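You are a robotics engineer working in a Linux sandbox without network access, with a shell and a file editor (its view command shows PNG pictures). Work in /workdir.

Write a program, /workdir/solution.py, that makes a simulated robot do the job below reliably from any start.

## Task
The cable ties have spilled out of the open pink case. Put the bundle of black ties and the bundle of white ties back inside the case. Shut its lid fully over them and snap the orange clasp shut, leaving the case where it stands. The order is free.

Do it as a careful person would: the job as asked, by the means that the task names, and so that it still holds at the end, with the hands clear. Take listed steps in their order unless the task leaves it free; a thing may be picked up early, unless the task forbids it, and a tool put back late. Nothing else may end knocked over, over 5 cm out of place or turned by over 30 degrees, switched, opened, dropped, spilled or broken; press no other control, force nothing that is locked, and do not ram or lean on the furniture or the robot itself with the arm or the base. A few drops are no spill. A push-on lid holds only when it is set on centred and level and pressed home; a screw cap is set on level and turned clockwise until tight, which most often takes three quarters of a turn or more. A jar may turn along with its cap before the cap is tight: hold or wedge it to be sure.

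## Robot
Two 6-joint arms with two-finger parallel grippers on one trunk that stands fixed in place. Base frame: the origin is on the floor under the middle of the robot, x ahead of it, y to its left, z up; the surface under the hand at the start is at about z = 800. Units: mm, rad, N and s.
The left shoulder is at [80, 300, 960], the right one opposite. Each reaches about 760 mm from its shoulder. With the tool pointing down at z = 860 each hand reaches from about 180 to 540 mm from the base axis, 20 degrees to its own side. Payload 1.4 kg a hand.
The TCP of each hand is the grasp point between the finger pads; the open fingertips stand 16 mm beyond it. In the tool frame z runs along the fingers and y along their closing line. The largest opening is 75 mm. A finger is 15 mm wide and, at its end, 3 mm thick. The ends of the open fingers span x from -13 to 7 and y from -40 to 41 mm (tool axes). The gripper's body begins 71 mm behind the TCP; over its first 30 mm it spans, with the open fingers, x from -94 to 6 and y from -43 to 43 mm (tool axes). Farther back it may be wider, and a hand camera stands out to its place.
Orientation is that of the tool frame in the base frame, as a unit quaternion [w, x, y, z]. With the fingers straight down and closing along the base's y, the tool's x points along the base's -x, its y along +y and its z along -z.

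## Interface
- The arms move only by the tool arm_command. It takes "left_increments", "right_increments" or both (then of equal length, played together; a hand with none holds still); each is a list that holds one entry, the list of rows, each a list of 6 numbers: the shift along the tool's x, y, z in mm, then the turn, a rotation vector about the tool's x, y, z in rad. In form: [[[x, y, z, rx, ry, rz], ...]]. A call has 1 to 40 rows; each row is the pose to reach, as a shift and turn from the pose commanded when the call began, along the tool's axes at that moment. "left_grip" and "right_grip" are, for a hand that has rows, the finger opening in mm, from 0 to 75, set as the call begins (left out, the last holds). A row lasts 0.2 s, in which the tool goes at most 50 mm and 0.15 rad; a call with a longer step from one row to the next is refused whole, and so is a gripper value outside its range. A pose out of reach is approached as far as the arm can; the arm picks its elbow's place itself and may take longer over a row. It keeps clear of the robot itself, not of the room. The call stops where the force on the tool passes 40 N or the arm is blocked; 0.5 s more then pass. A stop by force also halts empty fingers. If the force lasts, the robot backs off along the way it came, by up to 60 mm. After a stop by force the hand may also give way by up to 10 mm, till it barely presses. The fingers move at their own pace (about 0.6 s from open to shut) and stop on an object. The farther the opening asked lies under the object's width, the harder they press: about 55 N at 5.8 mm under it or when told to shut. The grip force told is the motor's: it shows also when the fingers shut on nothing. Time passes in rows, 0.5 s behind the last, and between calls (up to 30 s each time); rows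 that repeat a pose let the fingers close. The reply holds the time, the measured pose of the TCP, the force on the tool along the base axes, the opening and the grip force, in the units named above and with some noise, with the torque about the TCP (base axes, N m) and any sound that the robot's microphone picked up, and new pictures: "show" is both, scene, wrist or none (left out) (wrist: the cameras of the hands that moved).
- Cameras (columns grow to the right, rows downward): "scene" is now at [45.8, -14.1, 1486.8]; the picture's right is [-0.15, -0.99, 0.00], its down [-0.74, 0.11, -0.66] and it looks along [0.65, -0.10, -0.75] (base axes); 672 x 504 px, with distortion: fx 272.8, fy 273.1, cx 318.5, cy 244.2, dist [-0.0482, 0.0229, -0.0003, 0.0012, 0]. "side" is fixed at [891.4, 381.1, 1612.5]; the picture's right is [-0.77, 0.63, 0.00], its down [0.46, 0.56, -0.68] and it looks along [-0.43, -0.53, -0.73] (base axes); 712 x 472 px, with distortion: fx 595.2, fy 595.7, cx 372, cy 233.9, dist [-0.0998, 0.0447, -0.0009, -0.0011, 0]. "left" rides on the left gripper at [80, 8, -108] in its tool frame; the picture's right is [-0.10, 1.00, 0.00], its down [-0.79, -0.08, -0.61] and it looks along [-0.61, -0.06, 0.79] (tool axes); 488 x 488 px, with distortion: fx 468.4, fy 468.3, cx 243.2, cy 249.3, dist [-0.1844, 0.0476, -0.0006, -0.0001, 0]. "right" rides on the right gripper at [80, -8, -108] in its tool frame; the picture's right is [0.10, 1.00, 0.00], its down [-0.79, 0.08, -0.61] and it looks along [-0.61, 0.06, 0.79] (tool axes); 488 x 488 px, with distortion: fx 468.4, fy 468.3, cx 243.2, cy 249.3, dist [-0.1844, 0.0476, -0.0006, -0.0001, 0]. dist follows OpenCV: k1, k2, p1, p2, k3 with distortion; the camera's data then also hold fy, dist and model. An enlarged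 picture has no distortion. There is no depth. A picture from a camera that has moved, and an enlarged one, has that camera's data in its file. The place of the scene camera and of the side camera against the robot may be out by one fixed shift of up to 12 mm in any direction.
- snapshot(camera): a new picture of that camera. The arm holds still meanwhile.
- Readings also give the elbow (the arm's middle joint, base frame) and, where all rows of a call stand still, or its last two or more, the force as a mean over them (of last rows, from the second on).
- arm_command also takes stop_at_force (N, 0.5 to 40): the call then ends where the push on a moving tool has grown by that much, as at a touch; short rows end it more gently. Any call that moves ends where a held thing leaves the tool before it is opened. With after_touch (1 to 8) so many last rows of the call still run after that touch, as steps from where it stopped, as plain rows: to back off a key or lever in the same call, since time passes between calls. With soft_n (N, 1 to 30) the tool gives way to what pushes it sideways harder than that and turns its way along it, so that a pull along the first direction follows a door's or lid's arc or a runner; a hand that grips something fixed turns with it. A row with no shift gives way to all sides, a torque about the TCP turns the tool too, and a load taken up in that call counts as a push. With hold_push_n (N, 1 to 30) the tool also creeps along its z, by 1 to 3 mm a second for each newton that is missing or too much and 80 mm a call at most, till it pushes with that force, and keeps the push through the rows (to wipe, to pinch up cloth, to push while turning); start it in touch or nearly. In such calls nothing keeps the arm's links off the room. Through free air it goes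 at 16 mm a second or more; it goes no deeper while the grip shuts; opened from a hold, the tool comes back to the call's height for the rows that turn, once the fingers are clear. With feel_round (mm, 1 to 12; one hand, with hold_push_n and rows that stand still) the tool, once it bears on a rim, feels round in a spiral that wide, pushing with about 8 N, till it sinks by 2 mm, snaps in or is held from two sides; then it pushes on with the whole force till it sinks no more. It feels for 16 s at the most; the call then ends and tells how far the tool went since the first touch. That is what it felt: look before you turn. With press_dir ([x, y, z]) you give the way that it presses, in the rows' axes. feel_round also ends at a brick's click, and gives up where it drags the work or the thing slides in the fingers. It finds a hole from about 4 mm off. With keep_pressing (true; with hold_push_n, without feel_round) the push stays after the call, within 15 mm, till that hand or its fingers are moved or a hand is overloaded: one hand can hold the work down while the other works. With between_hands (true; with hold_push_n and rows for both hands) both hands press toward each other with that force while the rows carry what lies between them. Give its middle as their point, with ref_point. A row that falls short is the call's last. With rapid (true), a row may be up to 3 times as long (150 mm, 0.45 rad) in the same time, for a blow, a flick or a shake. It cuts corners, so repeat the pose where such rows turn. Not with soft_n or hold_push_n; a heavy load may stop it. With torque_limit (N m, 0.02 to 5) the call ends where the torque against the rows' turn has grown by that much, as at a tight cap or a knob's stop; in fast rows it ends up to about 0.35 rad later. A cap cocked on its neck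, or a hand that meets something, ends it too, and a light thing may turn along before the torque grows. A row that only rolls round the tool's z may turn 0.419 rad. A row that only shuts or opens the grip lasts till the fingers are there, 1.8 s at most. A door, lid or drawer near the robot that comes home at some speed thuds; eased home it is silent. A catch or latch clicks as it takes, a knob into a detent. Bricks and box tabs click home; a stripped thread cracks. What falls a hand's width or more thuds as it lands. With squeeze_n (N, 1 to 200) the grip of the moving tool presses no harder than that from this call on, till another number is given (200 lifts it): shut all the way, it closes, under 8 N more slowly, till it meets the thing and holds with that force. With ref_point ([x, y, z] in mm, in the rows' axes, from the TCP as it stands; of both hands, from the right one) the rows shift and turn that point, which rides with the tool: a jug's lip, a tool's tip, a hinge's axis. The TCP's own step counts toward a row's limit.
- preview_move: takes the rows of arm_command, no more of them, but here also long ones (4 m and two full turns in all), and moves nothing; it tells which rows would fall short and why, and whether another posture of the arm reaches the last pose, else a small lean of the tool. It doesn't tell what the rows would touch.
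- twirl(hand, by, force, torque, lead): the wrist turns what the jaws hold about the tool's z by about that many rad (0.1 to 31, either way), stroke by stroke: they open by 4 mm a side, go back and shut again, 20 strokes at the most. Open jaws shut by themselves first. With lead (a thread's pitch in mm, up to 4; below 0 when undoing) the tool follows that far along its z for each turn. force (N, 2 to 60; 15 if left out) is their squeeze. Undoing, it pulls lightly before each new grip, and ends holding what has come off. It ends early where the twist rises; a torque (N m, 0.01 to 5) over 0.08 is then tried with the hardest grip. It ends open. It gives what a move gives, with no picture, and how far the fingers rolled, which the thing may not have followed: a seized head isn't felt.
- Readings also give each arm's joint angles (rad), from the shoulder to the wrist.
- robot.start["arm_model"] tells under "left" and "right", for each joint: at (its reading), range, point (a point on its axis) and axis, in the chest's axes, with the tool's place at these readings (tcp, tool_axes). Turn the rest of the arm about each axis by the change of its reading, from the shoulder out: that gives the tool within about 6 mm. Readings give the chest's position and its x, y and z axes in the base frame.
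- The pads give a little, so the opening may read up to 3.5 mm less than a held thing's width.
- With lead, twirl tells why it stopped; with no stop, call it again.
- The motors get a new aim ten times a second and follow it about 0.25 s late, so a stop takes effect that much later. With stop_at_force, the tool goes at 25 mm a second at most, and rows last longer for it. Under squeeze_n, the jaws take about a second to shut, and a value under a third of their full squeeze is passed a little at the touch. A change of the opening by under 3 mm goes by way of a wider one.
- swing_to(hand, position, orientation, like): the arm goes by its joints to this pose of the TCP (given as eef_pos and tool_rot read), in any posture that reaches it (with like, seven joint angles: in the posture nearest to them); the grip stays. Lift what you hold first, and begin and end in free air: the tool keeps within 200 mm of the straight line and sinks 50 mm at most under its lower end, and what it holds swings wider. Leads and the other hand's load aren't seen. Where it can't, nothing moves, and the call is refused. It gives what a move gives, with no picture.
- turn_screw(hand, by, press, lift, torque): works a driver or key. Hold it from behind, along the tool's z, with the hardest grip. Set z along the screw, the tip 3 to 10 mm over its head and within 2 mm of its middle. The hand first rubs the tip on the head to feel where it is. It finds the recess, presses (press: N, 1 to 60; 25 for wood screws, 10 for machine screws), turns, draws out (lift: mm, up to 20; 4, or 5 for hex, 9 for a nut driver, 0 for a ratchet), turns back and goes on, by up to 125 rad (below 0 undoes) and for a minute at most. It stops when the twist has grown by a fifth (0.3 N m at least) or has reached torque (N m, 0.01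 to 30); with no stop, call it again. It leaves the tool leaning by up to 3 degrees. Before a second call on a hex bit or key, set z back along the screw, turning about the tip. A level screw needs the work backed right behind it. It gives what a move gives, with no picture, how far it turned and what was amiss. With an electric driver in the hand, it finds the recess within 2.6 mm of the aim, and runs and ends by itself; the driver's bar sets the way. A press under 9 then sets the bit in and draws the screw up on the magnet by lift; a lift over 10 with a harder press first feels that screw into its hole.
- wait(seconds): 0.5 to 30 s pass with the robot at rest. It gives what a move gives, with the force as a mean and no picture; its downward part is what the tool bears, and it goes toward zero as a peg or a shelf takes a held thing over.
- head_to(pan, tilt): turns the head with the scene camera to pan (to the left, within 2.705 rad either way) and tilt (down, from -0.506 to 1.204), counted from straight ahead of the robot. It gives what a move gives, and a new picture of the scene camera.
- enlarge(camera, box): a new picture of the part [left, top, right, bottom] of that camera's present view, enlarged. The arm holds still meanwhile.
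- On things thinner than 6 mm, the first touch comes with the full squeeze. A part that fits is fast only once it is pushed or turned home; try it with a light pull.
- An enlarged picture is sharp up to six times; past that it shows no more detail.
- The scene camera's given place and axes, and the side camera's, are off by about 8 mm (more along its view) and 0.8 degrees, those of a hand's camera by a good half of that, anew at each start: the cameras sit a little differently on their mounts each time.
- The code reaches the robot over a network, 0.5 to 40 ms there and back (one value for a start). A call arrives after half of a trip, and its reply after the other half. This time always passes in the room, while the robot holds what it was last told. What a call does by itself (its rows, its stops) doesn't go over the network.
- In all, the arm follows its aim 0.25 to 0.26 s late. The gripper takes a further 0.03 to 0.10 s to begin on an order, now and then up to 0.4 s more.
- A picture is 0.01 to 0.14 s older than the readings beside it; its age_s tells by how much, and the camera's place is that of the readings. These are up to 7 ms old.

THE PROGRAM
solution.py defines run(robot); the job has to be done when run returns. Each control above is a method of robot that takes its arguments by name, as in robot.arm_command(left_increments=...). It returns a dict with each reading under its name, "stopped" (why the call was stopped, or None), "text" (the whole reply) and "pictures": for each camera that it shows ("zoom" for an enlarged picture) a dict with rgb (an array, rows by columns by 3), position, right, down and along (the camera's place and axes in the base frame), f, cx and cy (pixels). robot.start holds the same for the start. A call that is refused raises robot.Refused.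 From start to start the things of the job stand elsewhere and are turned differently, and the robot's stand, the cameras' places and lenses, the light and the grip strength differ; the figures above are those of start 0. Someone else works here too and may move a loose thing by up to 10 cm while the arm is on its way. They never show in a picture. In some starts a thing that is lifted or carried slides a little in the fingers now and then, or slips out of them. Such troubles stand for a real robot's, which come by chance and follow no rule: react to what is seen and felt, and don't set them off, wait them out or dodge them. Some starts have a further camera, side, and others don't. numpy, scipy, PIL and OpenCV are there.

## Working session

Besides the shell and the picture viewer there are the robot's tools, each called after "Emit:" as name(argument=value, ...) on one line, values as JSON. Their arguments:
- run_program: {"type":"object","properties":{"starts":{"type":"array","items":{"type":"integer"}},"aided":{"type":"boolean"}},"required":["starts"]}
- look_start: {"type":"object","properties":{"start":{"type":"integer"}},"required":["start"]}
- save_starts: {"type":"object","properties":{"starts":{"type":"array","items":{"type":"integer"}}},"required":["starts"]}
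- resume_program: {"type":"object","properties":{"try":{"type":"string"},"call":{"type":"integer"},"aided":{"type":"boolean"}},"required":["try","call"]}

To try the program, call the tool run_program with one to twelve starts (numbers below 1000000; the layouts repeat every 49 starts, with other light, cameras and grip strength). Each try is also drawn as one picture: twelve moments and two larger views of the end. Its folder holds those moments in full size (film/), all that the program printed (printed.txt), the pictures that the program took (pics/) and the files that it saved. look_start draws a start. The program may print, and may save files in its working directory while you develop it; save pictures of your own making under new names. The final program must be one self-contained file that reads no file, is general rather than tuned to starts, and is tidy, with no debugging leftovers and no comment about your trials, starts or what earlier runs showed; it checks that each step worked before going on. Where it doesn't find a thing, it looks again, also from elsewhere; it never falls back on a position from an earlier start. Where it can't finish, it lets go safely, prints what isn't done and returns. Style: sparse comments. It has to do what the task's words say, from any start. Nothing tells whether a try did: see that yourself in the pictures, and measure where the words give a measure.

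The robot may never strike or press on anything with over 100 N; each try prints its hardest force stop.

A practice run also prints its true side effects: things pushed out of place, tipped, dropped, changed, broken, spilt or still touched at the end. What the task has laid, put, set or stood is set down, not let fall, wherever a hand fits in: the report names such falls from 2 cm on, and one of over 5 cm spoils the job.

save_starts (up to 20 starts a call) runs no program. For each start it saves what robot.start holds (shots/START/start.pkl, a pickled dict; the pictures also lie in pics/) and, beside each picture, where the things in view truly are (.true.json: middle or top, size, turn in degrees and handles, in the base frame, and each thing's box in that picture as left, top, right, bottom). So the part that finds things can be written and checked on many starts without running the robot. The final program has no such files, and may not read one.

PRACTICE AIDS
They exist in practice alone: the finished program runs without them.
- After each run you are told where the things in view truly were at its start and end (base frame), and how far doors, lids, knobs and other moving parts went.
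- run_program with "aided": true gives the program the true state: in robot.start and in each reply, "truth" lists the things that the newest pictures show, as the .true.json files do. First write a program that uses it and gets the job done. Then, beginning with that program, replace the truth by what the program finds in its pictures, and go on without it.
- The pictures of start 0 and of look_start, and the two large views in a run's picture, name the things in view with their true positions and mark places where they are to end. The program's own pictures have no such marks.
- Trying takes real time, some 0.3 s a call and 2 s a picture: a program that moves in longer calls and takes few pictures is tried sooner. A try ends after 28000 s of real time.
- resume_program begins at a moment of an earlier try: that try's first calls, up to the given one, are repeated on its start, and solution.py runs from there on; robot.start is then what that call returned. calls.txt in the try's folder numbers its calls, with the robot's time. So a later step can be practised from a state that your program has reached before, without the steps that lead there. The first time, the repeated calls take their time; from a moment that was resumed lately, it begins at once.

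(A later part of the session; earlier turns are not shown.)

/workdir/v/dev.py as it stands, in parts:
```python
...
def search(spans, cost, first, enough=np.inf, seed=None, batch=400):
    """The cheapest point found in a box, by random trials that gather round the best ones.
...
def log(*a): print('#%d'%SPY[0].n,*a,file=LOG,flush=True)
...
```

Emit:
run_program(starts=[209,203,201,212,213,215,216,217,218,219,220,221])

```text
start 209: the program crashed; ended at 0 s after 0 calls; force stops 0; side effects: none; picture: runs/057_start209/film.png
truly, at the start (base frame, mm): black cable tie bundle middle [417.0, 90.0, 806.0], turned -143.0 degrees; pink case middle [586.0, -164.0, 818.0], turned 51.0 degrees; white cable tie bundle middle [716.0, 82.0, 806.0], turned 74.0 degrees; pink case lid middle [523.0, -111.0, 889.0], turned to 110.0 degrees (shut 0.0, open 110.0); orange case clasp middle [657.0, -77.0, 815.0], turned to 70.0 degrees (shut 0.0, open 70.0); wound stator middle [420.0, -329.0, 824.0], turned 178.0 degrees; wound stator middle [464.0, -330.0, 861.0], turned -92.0 degrees; green pen middle [375.0, 292.0, 804.0], turned -110.0 degrees; wound stator middle [508.0, -329.0, 898.0], turned 179.0 degrees; wound stator middle [419.0, -421.0, 861.0], turned -88.0 degrees; wound stator middle [508.0, -330.0, 824.0], turned -89.0 degrees; wound stator middle [375.0, -422.0, 824.0], turned 179.0 degrees; wound stator middle [463.0, -422.0, 898.0], turned -180.0 degrees; wound stator middle [463.0, -422.0, 824.0], turned 179.0 degrees; wound stator middle [552.0, -329.0, 861.0], turned 179.0 degrees; wound stator middle [507.0, -423.0, 861.0], turned 178.0 degrees
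truly, at the end (base frame, mm): black cable tie bundle middle [417.0, 90.0, 806.0], turned -143.0 degrees; pink case middle [586.0, -164.0, 818.0], turned 51.0 degrees; white cable tie bundle middle [716.0, 82.0, 806.0], turned 74.0 degrees; pink case lid middle [523.0, -111.0, 889.0], turned to 110.0 degrees (shut 0.0, open 110.0); orange case clasp middle [657.0, -77.0, 815.0], turned to 70.0 degrees (shut 0.0, open 70.0); wound stator middle [420.0, -329.0, 824.0], turned 178.0 degrees; wound stator middle [464.0, -330.0, 861.0], turned -92.0 degrees; green pen middle [375.0, 292.0, 804.0], turned -110.0 degrees; wound stator middle [508.0, -329.0, 898.0], turned 179.0 degrees; wound stator middle [419.0, -421.0, 861.0], turned -88.0 degrees; wound stator middle [508.0, -330.0, 824.0], turned -89.0 degrees; wound stator middle [375.0, -422.0, 824.0], turned 179.0 degrees; wound stator middle [463.0, -422.0, 898.0], turned -180.0 degrees; wound stator middle [463.0, -422.0, 824.0], turned 179.0 degrees; wound stator middle [552.0, -329.0, 861.0], turned 179.0 degrees; wound stator middle [507.0, -423.0, 861.0], turned 178.0 degrees
truly, parts that move: pink case lid turns from 0 (shut) to 110 (open) degrees: 110 at the start, 110 to 110 on the way, 110 at the end; orange case clasp turns from 0 (shut) to 70 (open) degrees: 70 at the start, 70 to 70 on the way, 70 at the end
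Traceback (most recent call last):
KeyError: 'run'

start 203: the program crashed; ended at 0 s after 0 calls; force stops 0; side effects: none; picture: runs/057_start203/film.png
truly, at the start (base frame, mm): black cable tie bundle middle [366.0, 132.0, 806.0], turned 10.0 degrees; pink case middle [510.0, -26.0, 818.0], turned 173.0 degrees; white cable tie bundle middle [723.0, 48.0, 806.0], turned 153.0 degrees; pink case lid middle [499.0, -108.0, 889.0], turned to 110.0 degrees (shut 0.0, open 110.0); orange case clasp middle [398.0, -13.0, 815.0], turned to 70.0 degrees (shut 0.0, open 70.0); wound stator middle [375.0, -322.0, 824.0], turned 179.0 degrees; green pen middle [342.0, 292.0, 804.0], turned -110.0 degrees; wound stator middle [419.0, -321.0, 861.0], turned -88.0 degrees; wound stator middle [335.0, -414.0, 824.0], turned -88.0 degrees; wound stator middle [379.0, -414.0, 861.0], turned 179.0 degrees; wound stator middle [420.0, -229.0, 824.0], turned 178.0 degrees; wound stator middle [463.0, -322.0, 898.0], turned -180.0 degrees; wound stator middle [422.0, -413.0, 898.0], turned 179.0 degrees; wound stator middle [463.0, -322.0, 824.0], turned 179.0 degrees; wound stator middle [464.0, -230.0, 861.0], turned -92.0 degrees; wound stator middle [466.0, -415.0, 935.0], turned 178.0 degrees
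truly, at the end (base frame, mm): black cable tie bundle middle [366.0, 132.0, 806.0], turned 10.0 degrees; pink case middle [510.0, -26.0, 818.0], turned 173.0 degrees; white cable tie bundle middle [723.0, 48.0, 806.0], turned 153.0 degrees; pink case lid middle [499.0, -108.0, 889.0], turned to 110.0 degrees (shut 0.0, open 110.0); orange case clasp middle [398.0, -13.0, 815.0], turned to 70.0 degrees (shut 0.0, open 70.0); wound stator middle [375.0, -322.0, 824.0], turned 179.0 degrees; green pen middle [342.0, 292.0, 804.0], turned -110.0 degrees; wound stator middle [419.0, -321.0, 861.0], turned -88.0 degrees; wound stator middle [335.0, -414.0, 824.0], turned -88.0 degrees; wound stator middle [379.0, -414.0, 861.0], turned 179.0 degrees; wound stator middle [420.0, -229.0, 824.0], turned 178.0 degrees; wound stator middle [463.0, -322.0, 898.0], turned -180.0 degrees; wound stator middle [422.0, -413.0, 898.0], turned 179.0 degrees; wound stator middle [463.0, -322.0, 824.0], turned 179.0 degrees; wound stator middle [464.0, -230.0, 861.0], turned -92.0 degrees; wound stator middle [466.0, -415.0, 935.0], turned 178.0 degrees
truly, parts that move: pink case lid turns from 0 (shut) to 110 (open) degrees: 110 at the start, 110 to 110 on the way, 110 at the end; orange case clasp turns from 0 (shut) to 70 (open) degrees: 70 at the start, 70 to 70 on the way, 70 at the end
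Traceback (most recent call last):
KeyError: 'run'

start 201: the program crashed; ended at 0 s after 0 calls; force stops 0; side effects: none; picture: runs/057_start201/film.png
truly, at the start (base frame, mm): black cable tie bundle middle [423.0, 109.0, 806.0], turned 158.0 degrees; pink case middle [590.0, -187.0, 818.0], turned -114.0 degrees; white cable tie bundle middle [687.0, 56.0, 806.0], turned 178.0 degrees; pink case lid middle [665.0, -221.0, 889.0], turned to 110.0 degrees (shut 0.0, open 110.0); orange case clasp middle [544.0, -290.0, 815.0], turned to 70.0 degrees (shut 0.0, open 70.0); green pen middle [380.0, 242.0, 804.0], turned -110.0 degrees; wound stator middle [420.0, -379.0, 824.0], turned 178.0 degrees; wound stator middle [464.0, -380.0, 861.0], turned -92.0 degrees; wound stator middle [508.0, -379.0, 898.0], turned 179.0 degrees; wound stator middle [508.0, -380.0, 824.0], turned -89.0 degrees; wound stator middle [552.0, -379.0, 861.0], turned 179.0 degrees; wound stator middle [419.0, -471.0, 861.0], turned -88.0 degrees; wound stator middle [552.0, -381.0, 935.0], turned 180.0 degrees; wound stator middle [375.0, -472.0, 824.0], turned 179.0 degrees; wound stator middle [463.0, -472.0, 898.0], turned -180.0 degrees; wound stator middle [463.0, -472.0, 824.0], turned 179.0 degrees
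truly, at the end (base frame, mm): black cable tie bundle middle [423.0, 109.0, 806.0], turned 158.0 degrees; pink case middle [590.0, -187.0, 818.0], turned -114.0 degrees; white cable tie bundle middle [687.0, 56.0, 806.0], turned 178.0 degrees; pink case lid middle [665.0, -221.0, 889.0], turned to 110.0 degrees (shut 0.0, open 110.0); orange case clasp middle [544.0, -290.0, 815.0], turned to 70.0 degrees (shut 0.0, open 70.0); green pen middle [380.0, 242.0, 804.0], turned -110.0 degrees; wound stator middle [420.0, -379.0, 824.0], turned 178.0 degrees; wound stator middle [464.0, -380.0, 861.0], turned -92.0 degrees; wound stator middle [508.0, -379.0, 898.0], turned 179.0 degrees; wound stator middle [508.0, -380.0, 824.0], turned -89.0 degrees; wound stator middle [552.0, -379.0, 861.0], turned 179.0 degrees; wound stator middle [419.0, -471.0, 861.0], turned -88.0 degrees; wound stator middle [552.0, -381.0, 935.0], turned 180.0 degrees; wound stator middle [375.0, -472.0, 824.0], turned 179.0 degrees; wound stator middle [463.0, -472.0, 898.0], turned -180.0 degrees; wound stator middle [463.0, -472.0, 824.0], turned 179.0 degrees
truly, parts that move: pink case lid turns from 0 (shut) to 110 (open) degrees: 110 at the start, 110 to 110 on the way, 110 at the end; orange case clasp turns from 0 (shut) to 70 (open) degrees: 70 at the start, 70 to 70 on the way, 70 at the end
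Traceback (most recent call last):
KeyError: 'run'

start 212: the program crashed; ended at 0 s after 0 calls; force stops 0; side effects: none; picture: runs/057_start212/film.png
truly, at the start (base frame, mm): black cable tie bundle middle [488.0, 212.0, 806.0], turned 83.0 degrees; pink case middle [642.0, 36.0, 818.0], turned -166.0 degrees; white cable tie bundle middle [631.0, 236.0, 806.0], turned 41.0 degrees; pink case lid middle [661.0, -44.0, 889.0], turned to 110.0 degrees (shut 0.0, open 110.0); orange case clasp middle [533.0, 9.0, 815.0], turned to 70.0 degrees (shut 0.0, open 70.0); wound stator middle [375.0, -372.0, 824.0], turned 179.0 degrees; wound stator middle [420.0, -279.0, 824.0], turned 178.0 degrees; wound stator middle [419.0, -371.0, 861.0], turned -88.0 degrees; wound stator middle [464.0, -280.0, 861.0], turned -92.0 degrees; wound stator middle [463.0, -372.0, 898.0], turned -180.0 degrees; wound stator middle [335.0, -464.0, 824.0], turned -88.0 degrees; wound stator middle [379.0, -464.0, 861.0], turned 179.0 degrees; wound stator middle [463.0, -372.0, 824.0], turned 179.0 degrees; green pen middle [342.0, 452.0, 804.0], turned -110.0 degrees; wound stator middle [422.0, -463.0, 898.0], turned 179.0 degrees; wound stator middle [508.0, -279.0, 898.0], turned 179.0 degrees
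truly, at the end (base frame, mm): black cable tie bundle middle [488.0, 212.0, 806.0], turned 83.0 degrees; pink case middle [642.0, 36.0, 818.0], turned -166.0 degrees; white cable tie bundle middle [631.0, 236.0, 806.0], turned 41.0 degrees; pink case lid middle [661.0, -44.0, 889.0], turned to 110.0 degrees (shut 0.0, open 110.0); orange case clasp middle [533.0, 9.0, 815.0], turned to 70.0 degrees (shut 0.0, open 70.0); wound stator middle [375.0, -372.0, 824.0], turned 179.0 degrees; wound stator middle [420.0, -279.0, 824.0], turned 178.0 degrees; wound stator middle [419.0, -371.0, 861.0], turned -88.0 degrees; wound stator middle [464.0, -280.0, 861.0], turned -92.0 degrees; wound stator middle [463.0, -372.0, 898.0], turned -180.0 degrees; wound stator middle [335.0, -464.0, 824.0], turned -88.0 degrees; wound stator middle [379.0, -464.0, 861.0], turned 179.0 degrees; wound stator middle [463.0, -372.0, 824.0], turned 179.0 degrees; green pen middle [342.0, 452.0, 804.0], turned -110.0 degrees; wound stator middle [422.0, -463.0, 898.0], turned 179.0 degrees; wound stator middle [508.0, -279.0, 898.0], turned 179.0 degrees
truly, parts that move: pink case lid turns from 0 (shut) to 110 (open) degrees: 110 at the start, 110 to 110 on the way, 110 at the end; orange case clasp turns from 0 (shut) to 70 (open) degrees: 70 at the start, 70 to 70 on the way, 70 at the end
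Traceback (most recent call last):
KeyError: 'run'

start 213: the program crashed; ended at 0 s after 0 calls; force stops 0; side effects: none; picture: runs/057_start213/film.png
truly, at the start (base frame, mm): black cable tie bundle middle [405.0, 91.0, 806.0], turned -166.0 degrees; pink case middle [622.0, -4.0, 818.0], turned 79.0 degrees; white cable tie bundle middle [597.0, 206.0, 806.0], turned 2.0 degrees; pink case lid middle [541.0, 12.0, 889.0], turned to 110.0 degrees (shut 0.0, open 110.0); orange case clasp middle [643.0, 107.0, 815.0], turned to 70.0 degrees (shut 0.0, open 70.0); wound stator middle [420.0, -329.0, 824.0], turned 178.0 degrees; wound stator middle [464.0, -330.0, 861.0], turned -92.0 degrees; wound stator middle [508.0, -329.0, 898.0], turned 179.0 degrees; green pen middle [342.0, 358.0, 804.0], turned -110.0 degrees; wound stator middle [419.0, -421.0, 861.0], turned -88.0 degrees; wound stator middle [508.0, -330.0, 824.0], turned -89.0 degrees; wound stator middle [375.0, -422.0, 824.0], turned 179.0 degrees; wound stator middle [463.0, -422.0, 898.0], turned -180.0 degrees; wound stator middle [463.0, -422.0, 824.0], turned 179.0 degrees; wound stator middle [552.0, -329.0, 861.0], turned 179.0 degrees; wound stator middle [507.0, -423.0, 861.0], turned 178.0 degrees
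truly, at the end (base frame, mm): black cable tie bundle middle [405.0, 91.0, 806.0], turned -166.0 degrees; pink case middle [622.0, -4.0, 818.0], turned 79.0 degrees; white cable tie bundle middle [597.0, 206.0, 806.0], turned 2.0 degrees; pink case lid middle [541.0, 12.0, 889.0], turned to 110.0 degrees (shut 0.0, open 110.0); orange case clasp middle [643.0, 107.0, 815.0], turned to 70.0 degrees (shut 0.0, open 70.0); wound stator middle [420.0, -329.0, 824.0], turned 178.0 degrees; wound stator middle [464.0, -330.0, 861.0], turned -92.0 degrees; wound stator middle [508.0, -329.0, 898.0], turned 179.0 degrees; green pen middle [342.0, 358.0, 804.0], turned -110.0 degrees; wound stator middle [419.0, -421.0, 861.0], turned -88.0 degrees; wound stator middle [508.0, -330.0, 824.0], turned -89.0 degrees; wound stator middle [375.0, -422.0, 824.0], turned 179.0 degrees; wound stator middle [463.0, -422.0, 898.0], turned -180.0 degrees; wound stator middle [463.0, -422.0, 824.0], turned 179.0 degrees; wound stator middle [552.0, -329.0, 861.0], turned 179.0 degrees; wound stator middle [507.0, -423.0, 861.0], turned 178.0 degrees
truly, parts that move: pink case lid turns from 0 (shut) to 110 (open) degrees: 110 at the start, 110 to 110 on the way, 110 at the end; orange case clasp turns from 0 (shut) to 70 (open) degrees: 70 at the start, 70 to 70 on the way, 70 at the end
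Traceback (most recent call last):
KeyError: 'run'

start 215: the program crashed; ended at 0 s after 0 calls; force stops 0; side effects: none; picture: runs/057_start215/film.png
truly, at the start (base frame, mm): black cable tie bundle middle [385.0, 0.0, 806.0], turned 50.0 degrees; pink case middle [652.0, -156.0, 818.0], turned 70.0 degrees; white cable tie bundle middle [688.0, -9.0, 806.0], turned 180.0 degrees; pink case lid middle [575.0, -126.0, 889.0], turned to 110.0 degrees (shut 0.0, open 110.0); orange case clasp middle [691.0, -51.0, 815.0], turned to 70.0 degrees (shut 0.0, open 70.0); wound stator middle [420.0, -329.0, 824.0], turned 178.0 degrees; wound stator middle [464.0, -330.0, 861.0], turned -92.0 degrees; wound stator middle [508.0, -329.0, 898.0], turned 179.0 degrees; wound stator middle [419.0, -421.0, 861.0], turned -88.0 degrees; wound stator middle [508.0, -330.0, 824.0], turned -89.0 degrees; wound stator middle [375.0, -422.0, 824.0], turned 179.0 degrees; wound stator middle [463.0, -422.0, 898.0], turned -180.0 degrees; wound stator middle [463.0, -422.0, 824.0], turned 179.0 degrees; wound stator middle [552.0, -329.0, 861.0], turned 179.0 degrees; green pen middle [342.0, 171.0, 804.0], turned -110.0 degrees; wound stator middle [552.0, -331.0, 935.0], turned 180.0 degrees
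truly, at the end (base frame, mm): black cable tie bundle middle [385.0, 0.0, 806.0], turned 50.0 degrees; pink case middle [652.0, -156.0, 818.0], turned 70.0 degrees; white cable tie bundle middle [688.0, -9.0, 806.0], turned 180.0 degrees; pink case lid middle [575.0, -126.0, 889.0], turned to 110.0 degrees (shut 0.0, open 110.0); orange case clasp middle [691.0, -51.0, 815.0], turned to 70.0 degrees (shut 0.0, open 70.0); wound stator middle [420.0, -329.0, 824.0], turned 178.0 degrees; wound stator middle [464.0, -330.0, 861.0], turned -92.0 degrees; wound stator middle [508.0, -329.0, 898.0], turned 179.0 degrees; wound stator middle [419.0, -421.0, 861.0], turned -88.0 degrees; wound stator middle [508.0, -330.0, 824.0], turned -89.0 degrees; wound stator middle [375.0, -422.0, 824.0], turned 179.0 degrees; wound stator middle [463.0, -422.0, 898.0], turned -180.0 degrees; wound stator middle [463.0, -422.0, 824.0], turned 179.0 degrees; wound stator middle [552.0, -329.0, 861.0], turned 179.0 degrees; green pen middle [342.0, 171.0, 804.0], turned -110.0 degrees; wound stator middle [552.0, -331.0, 935.0], turned 180.0 degrees
truly, parts that move: pink case lid turns from 0 (shut) to 110 (open) degrees: 110 at the start, 110 to 110 on the way, 110 at the end; orange case clasp turns from 0 (shut) to 70 (open) degrees: 70 at the start, 70 to 70 on the way, 70 at the end
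Traceback (most recent call last):
KeyError: 'run'

start 216: the program crashed; ended at 0 s after 0 calls; force stops 0; side effects: none; picture: runs/057_start216/film.png
truly, at the start (base frame, mm): black cable tie bundle middle [360.0, 64.0, 806.0], turned 5.0 degrees; pink case middle [692.0, -195.0, 818.0], turned 93.0 degrees; white cable tie bundle middle [575.0, -29.0, 806.0], turned -86.0 degrees; pink case lid middle [610.0, -199.0, 889.0], turned to 110.0 degrees (shut 0.0, open 110.0); orange case clasp middle [686.0, -83.0, 815.0], turned to 70.0 degrees (shut 0.0, open 70.0); wound stator middle [420.0, -379.0, 824.0], turned 178.0 degrees; wound stator middle [464.0, -380.0, 861.0], turned -92.0 degrees; wound stator middle [508.0, -379.0, 898.0], turned 179.0 degrees; green pen middle [342.0, 199.0, 804.0], turned -110.0 degrees; wound stator middle [508.0, -380.0, 824.0], turned -89.0 degrees; wound stator middle [419.0, -471.0, 861.0], turned -88.0 degrees; wound stator middle [552.0, -379.0, 861.0], turned 179.0 degrees; wound stator middle [552.0, -381.0, 935.0], turned 180.0 degrees; wound stator middle [375.0, -472.0, 824.0], turned 179.0 degrees; wound stator middle [463.0, -472.0, 898.0], turned -180.0 degrees; wound stator middle [463.0, -472.0, 824.0], turned 179.0 degrees
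truly, at the end (base frame, mm): black cable tie bundle middle [360.0, 64.0, 806.0], turned 5.0 degrees; pink case middle [692.0, -195.0, 818.0], turned 93.0 degrees; white cable tie bundle middle [575.0, -29.0, 806.0], turned -86.0 degrees; pink case lid middle [610.0, -199.0, 889.0], turned to 110.0 degrees (shut 0.0, open 110.0); orange case clasp middle [686.0, -83.0, 815.0], turned to 70.0 degrees (shut 0.0, open 70.0); wound stator middle [420.0, -379.0, 824.0], turned 178.0 degrees; wound stator middle [464.0, -380.0, 861.0], turned -92.0 degrees; wound stator middle [508.0, -379.0, 898.0], turned 179.0 degrees; green pen middle [342.0, 199.0, 804.0], turned -110.0 degrees; wound stator middle [508.0, -380.0, 824.0], turned -89.0 degrees; wound stator middle [419.0, -471.0, 861.0], turned -88.0 degrees; wound stator middle [552.0, -379.0, 861.0], turned 179.0 degrees; wound stator middle [552.0, -381.0, 935.0], turned 180.0 degrees; wound stator middle [375.0, -472.0, 824.0], turned 179.0 degrees; wound stator middle [463.0, -472.0, 898.0], turned -180.0 degrees; wound stator middle [463.0, -472.0, 824.0], turned 179.0 degrees
truly, parts that move: pink case lid turns from 0 (shut) to 110 (open) degrees: 110 at the start, 110 to 110 on the way, 110 at the end; orange case clasp turns from 0 (shut) to 70 (open) degrees: 70 at the start, 70 to 70 on the way, 70 at the end
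Traceback (most recent call last):
KeyError: 'run'

start 217: the program crashed; ended at 0 s after 0 calls; force stops 0; side effects: none; picture: runs/057_start217/film.png
truly, at the start (base frame, mm): black cable tie bundle middle [380.0, 215.0, 806.0], turned -144.0 degrees; pink case middle [447.0, -39.0, 818.0], turned -179.0 degrees; white cable tie bundle middle [646.0, 122.0, 806.0], turned 171.0 degrees; pink case lid middle [448.0, -122.0, 889.0], turned to 110.0 degrees (shut 0.0, open 110.0); orange case clasp middle [335.0, -41.0, 815.0], turned to 70.0 degrees (shut 0.0, open 70.0); wound stator middle [375.0, -372.0, 824.0], turned 179.0 degrees; wound stator middle [420.0, -279.0, 824.0], turned 178.0 degrees; green pen middle [342.0, 381.0, 804.0], turned -110.0 degrees; wound stator middle [419.0, -371.0, 861.0], turned -88.0 degrees; wound stator middle [464.0, -280.0, 861.0], turned -92.0 degrees; wound stator middle [463.0, -372.0, 898.0], turned -180.0 degrees; wound stator middle [335.0, -464.0, 824.0], turned -88.0 degrees; wound stator middle [379.0, -464.0, 861.0], turned 179.0 degrees; wound stator middle [463.0, -372.0, 824.0], turned 179.0 degrees; wound stator middle [422.0, -463.0, 898.0], turned 179.0 degrees; wound stator middle [508.0, -279.0, 898.0], turned 179.0 degrees
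truly, at the end (base frame, mm): black cable tie bundle middle [380.0, 215.0, 806.0], turned -144.0 degrees; pink case middle [447.0, -39.0, 818.0], turned -179.0 degrees; white cable tie bundle middle [646.0, 122.0, 806.0], turned 171.0 degrees; pink case lid middle [448.0, -122.0, 889.0], turned to 110.0 degrees (shut 0.0, open 110.0); orange case clasp middle [335.0, -41.0, 815.0], turned to 70.0 degrees (shut 0.0, open 70.0); wound stator middle [375.0, -372.0, 824.0], turned 179.0 degrees; wound stator middle [420.0, -279.0, 824.0], turned 178.0 degrees; green pen middle [342.0, 381.0, 804.0], turned -110.0 degrees; wound stator middle [419.0, -371.0, 861.0], turned -88.0 degrees; wound stator middle [464.0, -280.0, 861.0], turned -92.0 degrees; wound stator middle [463.0, -372.0, 898.0], turned -180.0 degrees; wound stator middle [335.0, -464.0, 824.0], turned -88.0 degrees; wound stator middle [379.0, -464.0, 861.0], turned 179.0 degrees; wound stator middle [463.0, -372.0, 824.0], turned 179.0 degrees; wound stator middle [422.0, -463.0, 898.0], turned 179.0 degrees; wound stator middle [508.0, -279.0, 898.0], turned 179.0 degrees
truly, parts that move: pink case lid turns from 0 (shut) to 110 (open) degrees: 110 at the start, 110 to 110 on the way, 110 at the end; orange case clasp turns from 0 (shut) to 70 (open) degrees: 70 at the start, 70 to 70 on the way, 70 at the end
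Traceback (most recent call last):
KeyError: 'run'

start 218: the program crashed; ended at 0 s after 0 calls; force stops 0; side effects: none; picture: runs/057_start218/film.png
truly, at the start (base frame, mm): black cable tie bundle middle [453.0, 84.0, 806.0], turned -69.0 degrees; pink case middle [514.0, -115.0, 818.0], turned -159.0 degrees; white cable tie bundle middle [727.0, 21.0, 806.0], turned -136.0 degrees; pink case lid middle [543.0, -192.0, 889.0], turned to 110.0 degrees (shut 0.0, open 110.0); orange case clasp middle [409.0, -155.0, 815.0], turned to 70.0 degrees (shut 0.0, open 70.0); green pen middle [392.0, 235.0, 804.0], turned -110.0 degrees; wound stator middle [425.0, -372.0, 824.0], turned 179.0 degrees; wound stator middle [470.0, -279.0, 824.0], turned 178.0 degrees; wound stator middle [469.0, -371.0, 861.0], turned -88.0 degrees; wound stator middle [385.0, -464.0, 824.0], turned -88.0 degrees; wound stator middle [429.0, -464.0, 861.0], turned 179.0 degrees; wound stator middle [514.0, -280.0, 861.0], turned -92.0 degrees; wound stator middle [513.0, -372.0, 898.0], turned -180.0 degrees; wound stator middle [513.0, -372.0, 824.0], turned 179.0 degrees; wound stator middle [472.0, -463.0, 898.0], turned 179.0 degrees; wound stator middle [472.0, -463.0, 824.0], turned -89.0 degrees
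truly, at the end (base frame, mm): black cable tie bundle middle [453.0, 84.0, 806.0], turned -69.0 degrees; pink case middle [514.0, -115.0, 818.0], turned -159.0 degrees; white cable tie bundle middle [727.0, 21.0, 806.0], turned -136.0 degrees; pink case lid middle [543.0, -192.0, 889.0], turned to 110.0 degrees (shut 0.0, open 110.0); orange case clasp middle [409.0, -155.0, 815.0], turned to 70.0 degrees (shut 0.0, open 70.0); green pen middle [392.0, 235.0, 804.0], turned -110.0 degrees; wound stator middle [425.0, -372.0, 824.0], turned 179.0 degrees; wound stator middle [470.0, -279.0, 824.0], turned 178.0 degrees; wound stator middle [469.0, -371.0, 861.0], turned -88.0 degrees; wound stator middle [385.0, -464.0, 824.0], turned -88.0 degrees; wound stator middle [429.0, -464.0, 861.0], turned 179.0 degrees; wound stator middle [514.0, -280.0, 861.0], turned -92.0 degrees; wound stator middle [513.0, -372.0, 898.0], turned -180.0 degrees; wound stator middle [513.0, -372.0, 824.0], turned 179.0 degrees; wound stator middle [472.0, -463.0, 898.0], turned 179.0 degrees; wound stator middle [472.0, -463.0, 824.0], turned -89.0 degrees
truly, parts that move: pink case lid turns from 0 (shut) to 110 (open) degrees: 110 at the start, 110 to 110 on the way, 110 at the end; orange case clasp turns from 0 (shut) to 70 (open) degrees: 70 at the start, 70 to 70 on the way, 70 at the end
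Traceback (most recent call last):
KeyError: 'run'

start 219: the program crashed; ended at 0 s after 0 calls; force stops 0; side effects: none; picture: runs/057_start219/film.png
truly, at the start (base frame, mm): black cable tie bundle middle [335.0, -136.0, 806.0], turned -133.0 degrees; pink case middle [645.0, -211.0, 818.0], turned -10.0 degrees; white cable tie bundle middle [480.0, -93.0, 806.0], turned -77.0 degrees; pink case lid middle [661.0, -130.0, 889.0], turned to 110.0 degrees (shut 0.0, open 110.0); orange case clasp middle [756.0, -231.0, 815.0], turned to 70.0 degrees (shut 0.0, open 70.0); wound stator middle [370.0, -379.0, 824.0], turned 178.0 degrees; wound stator middle [414.0, -380.0, 861.0], turned -92.0 degrees; wound stator middle [458.0, -379.0, 898.0], turned 179.0 degrees; wound stator middle [458.0, -380.0, 824.0], turned -89.0 degrees; wound stator middle [325.0, -472.0, 824.0], turned 179.0 degrees; wound stator middle [369.0, -471.0, 861.0], turned -88.0 degrees; green pen middle [292.0, 155.0, 804.0], turned -110.0 degrees; wound stator middle [413.0, -472.0, 898.0], turned -180.0 degrees; wound stator middle [413.0, -472.0, 824.0], turned 179.0 degrees; wound stator middle [502.0, -379.0, 861.0], turned 179.0 degrees; wound stator middle [502.0, -381.0, 935.0], turned 180.0 degrees
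truly, at the end (base frame, mm): black cable tie bundle middle [335.0, -136.0, 806.0], turned -133.0 degrees; pink case middle [645.0, -211.0, 818.0], turned -10.0 degrees; white cable tie bundle middle [480.0, -93.0, 806.0], turned -77.0 degrees; pink case lid middle [661.0, -130.0, 889.0], turned to 110.0 degrees (shut 0.0, open 110.0); orange case clasp middle [756.0, -231.0, 815.0], turned to 70.0 degrees (shut 0.0, open 70.0); wound stator middle [370.0, -379.0, 824.0], turned 178.0 degrees; wound stator middle [414.0, -380.0, 861.0], turned -92.0 degrees; wound stator middle [458.0, -379.0, 898.0], turned 179.0 degrees; wound stator middle [458.0, -380.0, 824.0], turned -89.0 degrees; wound stator middle [325.0, -472.0, 824.0], turned 179.0 degrees; wound stator middle [369.0, -471.0, 861.0], turned -88.0 degrees; green pen middle [292.0, 155.0, 804.0], turned -110.0 degrees; wound stator middle [413.0, -472.0, 898.0], turned -180.0 degrees; wound stator middle [413.0, -472.0, 824.0], turned 179.0 degrees; wound stator middle [502.0, -379.0, 861.0], turned 179.0 degrees; wound stator middle [502.0, -381.0, 935.0], turned 180.0 degrees
truly, parts that move: pink case lid turns from 0 (shut) to 110 (open) degrees: 110 at the start, 110 to 110 on the way, 110 at the end; orange case clasp turns from 0 (shut) to 70 (open) degrees: 70 at the start, 70 to 70 on the way, 70 at the end
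Traceback (most recent call last):
KeyError: 'run'

start 220: the program crashed; ended at 0 s after 0 calls; force stops 0; side effects: none; picture: runs/057_start220/film.png
truly, at the start (base frame, mm): black cable tie bundle middle [387.0, 140.0, 806.0], turned 37.0 degrees; pink case middle [528.0, -28.0, 818.0], turned -39.0 degrees; white cable tie bundle middle [590.0, 131.0, 806.0], turned -173.0 degrees; pink case lid middle [580.0, 36.0, 889.0], turned to 110.0 degrees (shut 0.0, open 110.0); orange case clasp middle [616.0, -98.0, 815.0], turned to 70.0 degrees (shut 0.0, open 70.0); wound stator middle [420.0, -329.0, 824.0], turned 178.0 degrees; wound stator middle [464.0, -330.0, 861.0], turned -92.0 degrees; green pen middle [342.0, 327.0, 804.0], turned -110.0 degrees; wound stator middle [508.0, -329.0, 898.0], turned 179.0 degrees; wound stator middle [419.0, -421.0, 861.0], turned -88.0 degrees; wound stator middle [508.0, -330.0, 824.0], turned -89.0 degrees; wound stator middle [375.0, -422.0, 824.0], turned 179.0 degrees; wound stator middle [463.0, -422.0, 898.0], turned -180.0 degrees; wound stator middle [463.0, -422.0, 824.0], turned 179.0 degrees; wound stator middle [552.0, -329.0, 861.0], turned 179.0 degrees; wound stator middle [552.0, -331.0, 935.0], turned 180.0 degrees
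truly, at the end (base frame, mm): black cable tie bundle middle [387.0, 140.0, 806.0], turned 37.0 degrees; pink case middle [528.0, -28.0, 818.0], turned -39.0 degrees; white cable tie bundle middle [590.0, 131.0, 806.0], turned -173.0 degrees; pink case lid middle [580.0, 36.0, 889.0], turned to 110.0 degrees (shut 0.0, open 110.0); orange case clasp middle [616.0, -98.0, 815.0], turned to 70.0 degrees (shut 0.0, open 70.0); wound stator middle [420.0, -329.0, 824.0], turned 178.0 degrees; wound stator middle [464.0, -330.0, 861.0], turned -92.0 degrees; green pen middle [342.0, 327.0, 804.0], turned -110.0 degrees; wound stator middle [508.0, -329.0, 898.0], turned 179.0 degrees; wound stator middle [419.0, -421.0, 861.0], turned -88.0 degrees; wound stator middle [508.0, -330.0, 824.0], turned -89.0 degrees; wound stator middle [375.0, -422.0, 824.0], turned 179.0 degrees; wound stator middle [463.0, -422.0, 898.0], turned -180.0 degrees; wound stator middle [463.0, -422.0, 824.0], turned 179.0 degrees; wound stator middle [552.0, -329.0, 861.0], turned 179.0 degrees; wound stator middle [552.0, -331.0, 935.0], turned 180.0 degrees
truly, parts that move: pink case lid turns from 0 (shut) to 110 (open) degrees: 110 at the start, 110 to 110 on the way, 110 at the end; orange case clasp turns from 0 (shut) to 70 (open) degrees: 70 at the start, 70 to 70 on the way, 70 at the end
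Traceback (most recent call last):
KeyError: 'run'

start 221: the program crashed; ended at 0 s after 0 calls; force stops 0; side effects: none; picture: runs/057_start221/film.png
truly, at the start (base frame, mm): black cable tie bundle middle [438.0, -15.0, 806.0], turned -9.0 degrees; pink case middle [620.0, -163.0, 818.0], turned -1.0 degrees; white cable tie bundle middle [690.0, 34.0, 806.0], turned -109.0 degrees; pink case lid middle [622.0, -80.0, 889.0], turned to 110.0 degrees (shut 0.0, open 110.0); orange case clasp middle [732.0, -164.0, 815.0], turned to 70.0 degrees (shut 0.0, open 70.0); wound stator middle [420.0, -329.0, 824.0], turned 178.0 degrees; wound stator middle [464.0, -330.0, 861.0], turned -92.0 degrees; green pen middle [342.0, 240.0, 804.0], turned -110.0 degrees; wound stator middle [508.0, -329.0, 898.0], turned 179.0 degrees; wound stator middle [419.0, -421.0, 861.0], turned -88.0 degrees; wound stator middle [508.0, -330.0, 824.0], turned -89.0 degrees; wound stator middle [375.0, -422.0, 824.0], turned 179.0 degrees; wound stator middle [463.0, -422.0, 898.0], turned -180.0 degrees; wound stator middle [463.0, -422.0, 824.0], turned 179.0 degrees; wound stator middle [552.0, -329.0, 861.0], turned 179.0 degrees; wound stator middle [507.0, -423.0, 861.0], turned 178.0 degrees
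truly, at the end (base frame, mm): black cable tie bundle middle [438.0, -15.0, 806.0], turned -9.0 degrees; pink case middle [620.0, -163.0, 818.0], turned -1.0 degrees; white cable tie bundle middle [690.0, 34.0, 806.0], turned -109.0 degrees; pink case lid middle [622.0, -80.0, 889.0], turned to 110.0 degrees (shut 0.0, open 110.0); orange case clasp middle [732.0, -164.0, 815.0], turned to 70.0 degrees (shut 0.0, open 70.0); wound stator middle [420.0, -329.0, 824.0], turned 178.0 degrees; wound stator middle [464.0, -330.0, 861.0], turned -92.0 degrees; green pen middle [342.0, 240.0, 804.0], turned -110.0 degrees; wound stator middle [508.0, -329.0, 898.0], turned 179.0 degrees; wound stator middle [419.0, -421.0, 861.0], turned -88.0 degrees; wound stator middle [508.0, -330.0, 824.0], turned -89.0 degrees; wound stator middle [375.0, -422.0, 824.0], turned 179.0 degrees; wound stator middle [463.0, -422.0, 898.0], turned -180.0 degrees; wound stator middle [463.0, -422.0, 824.0], turned 179.0 degrees; wound stator middle [552.0, -329.0, 861.0], turned 179.0 degrees; wound stator middle [507.0, -423.0, 861.0], turned 178.0 degrees
truly, parts that move: pink case lid turns from 0 (shut) to 110 (open) degrees: 110 at the start, 110 to 110 on the way, 110 at the end; orange case clasp turns from 0 (shut) to 70 (open) degrees: 70 at the start, 70 to 70 on the way, 70 at the end
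Traceback (most recent call last):
KeyError: 'run'
```

```bash
cd /workdir && cp old/final2.py solution.py && cat final.py build.py
```

```text
"""Builds the final solution.py: no logging, run() as the entry point."""
import subprocess,re,ast
subprocess.run('python3 build.py kin vision arm world plan task'.split())
s=open('solution.py').read()
s='\n'.join(l for l in s.split('\n') if not re.match(r'\s*log\(',l))
for a,b in (("def main(robot)","def run(robot)"),
            ("x, cost = plan_hook(world, worker, slipped)","x = plan_hook(world, worker, slipped)[0]"),
            ("p, R, _, over = hook(worker, world.case, x)\n            p[2:-1]","p, R = hook(worker, world.case, x)[:2]\n            p[2:-1]"),
            ("cost, worker, holder, y = plan_clasp(world, self.arms, tried)","_, worker, holder, y = plan_clasp(world, self.arms, tried)")):
    assert s.count(a)==1,a
    s=s.replace(a,b)
assert 'SPY' not in s and 'log(' not in s
open('solution.py','w').write(s)
t=ast.parse(s)
for f in ast.walk(t):
    if isinstance(f,ast.FunctionDef):
        st={n.id for n in ast.walk(f) if isinstance(n,ast.Name) and isinstance(n.ctx,ast.Store)}|{a.arg for a in f.args.args}
        ld={n.id for n in ast.walk(f) if isinstance(n,ast.Name) and isinstance(n.ctx,ast.Load)}
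        if st-ld-{'_','self'}: print('unused in',f.name,st-ld-{'_','self'})
words=re.findall(r'\w+',s)
for n in ast.walk(t):
    name=n.name if isinstance(n,(ast.FunctionDef,ast.ClassDef)) else n.attr if isinstance(n,ast.Attribute) and isinstance(n.ctx,ast.Store) else n.id if isinstance(n,ast.Name) and isinstance(n.ctx,ast.Store) else None
    if name and words.count(name)<2 and name not in('run','_'): print('only once:',name)
print(len(s.split('\n')),'lines; longest',max(map(len,s.split('\n'))))
import sys,re
mods=sys.argv[1:]
head=[];body=[]
for m in mods:
    L=open(m+'.py').read().split('\n'); keep=[]
    for l in L:
        if re.match(r'from \w+ import \*',l): continue
        if re.match(r'(import|from) ',l):
            if l not in head: head.append(l)
            continue
        keep.append(l)
    body.append('\n'.join(keep).strip('\n'))
std=sorted(h for h in head if h.split()[1] in('copy','itertools','math','time','pickle','collections'))
rest=sorted((h for h in head if h not in std),key=lambda h:(h.startswith('from'),h))
doc=open('doc.txt').read() if 'task' in mods else ''
open('solution.py','w').write(doc+'\n'.join(std)+'\n\n'+'\n'.join(rest)+'\n\n'+'\n\n\n'.join(body)+'\n')
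```

```bash
cd /workdir && python3 - <<'E'
s=open('build.py').read()
s=s.replace("open('solution.py','w').write(doc","open('v/built.py','w').write(doc")
open('build.py','w').write(s)
s=open('final.py').read()
s=s.replace("s=open('solution.py').read()","s=open('v/built.py').read()")
s=s.replace("assert 'SPY' not in s and 'log(' not in s\n","assert 'SPY' not in s and not re.search(r'(?<![.\\w])log\\(',s)\nns={}; exec(compile(s,'solution.py','exec'),ns); assert callable(ns['run'])\n")
open('final.py','w').write(s)
E
python3 final.py && cp solution.py old/final3.py && diff old/final2.py solution.py; python3 build.py kin vision arm world plan task spy2 exp10 && cp v/built.py v/dev.py; cmp solution.py old/final3.py && tail -15 solution.py
```

```text
1662 lines; longest 125
165a166,176
> TABLE_TINT, GRIPPER_TINT = (0.705, 1, 1.47), (0.97, 1, 0.98)
> 
> 
> def white_balance(rgb, true_tint):
>     """Gains that take out a camera's colour cast, from a picture mostly filled by a surface of known tint."""
>     rgb = cv2.GaussianBlur(rgb.astype(np.float32), (0, 0), 2) + 0.01
>     cast = rgb / rgb[..., 1:2] / true_tint
>     alike = (np.abs(np.log(cast)).max(-1) < 0.22) & (rgb.min(-1) > 15) & (rgb.max(-1) < 240)
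>     return np.float32(1 / np.median(cast[alike], 0) if alike.sum() > 500 else 1)
> 
> 
169c180
<     def __init__(self, pic):
---
>     def __init__(self, pic, gains=1):
177c188
<         r, g, b = np.moveaxis(self.rgb, -1, 0)
---
>         r, g, b = np.moveaxis(np.minimum(self.rgb * gains, 255), -1, 0)
182,183c193,194
<         glare, yellow = r > 248, self.yellowness > 0.42 * self.redness
<         self.orange = (self.blueness < -0.06) & (self.redness > 0.03) & yellow & (r > 50) | glare & (g > b + 45)
---
>         glare, yellow = np.maximum(r, self.rgb[..., 0]) > 248, self.yellowness > 0.42 * self.redness
>         self.orange = (self.blueness < -0.06) & (self.redness > 0.03) & yellow & (r > 50) | glare & (g > b + 32)
502c513,515
<         self.learn_mount(View(robot.start['pictures'][side]))
---
>         first = robot.start['pictures'][side]
>         self.gains = white_balance(first['rgb'][-40:], GRIPPER_TINT)
>         self.learn_mount(View(first, self.gains))
1216a1230
>         self.gains = white_balance(robot.start['pictures']['scene']['rgb'], TABLE_TINT)
1263c1277
<             wide = View(self.robot.head_to(pan=pan, tilt=0.95)['pictures']['scene'])
---
>             wide = View(self.robot.head_to(pan=pan, tilt=0.95)['pictures']['scene'], self.gains)
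1266c1280
<             raw = View(self.robot.enlarge(camera='scene', box=box.tolist())['pictures']['zoom'])
---
>             raw = View(self.robot.enlarge(camera='scene', box=box.tolist())['pictures']['zoom'], self.gains)
1303c1317
<         raw = View(self.robot.snapshot(camera=arm.side)['pictures'][arm.side])
---
>         raw = View(self.robot.snapshot(camera=arm.side)['pictures'][arm.side], arm.gains)
            if np.abs(arm.aim - PARKED).max() > 0.01:
                arm.lift()


def run(robot):
    job = Job(robot)
    steps = {'finding the things': job.survey, 'putting the bundles in': job.stow_all,
             'shutting the lid': job.shut_lid, 'shutting the clasp': job.shut_clasp}
    try:
        for name in list(steps):
            steps[name]()
            del steps[name]
    except (Stuck, robot.Refused, np.linalg.LinAlgError, cv2.error) as reason:
        print(f'Stopped: {reason}. Not done: {", ".join(steps)}.')
        job.let_go()
```

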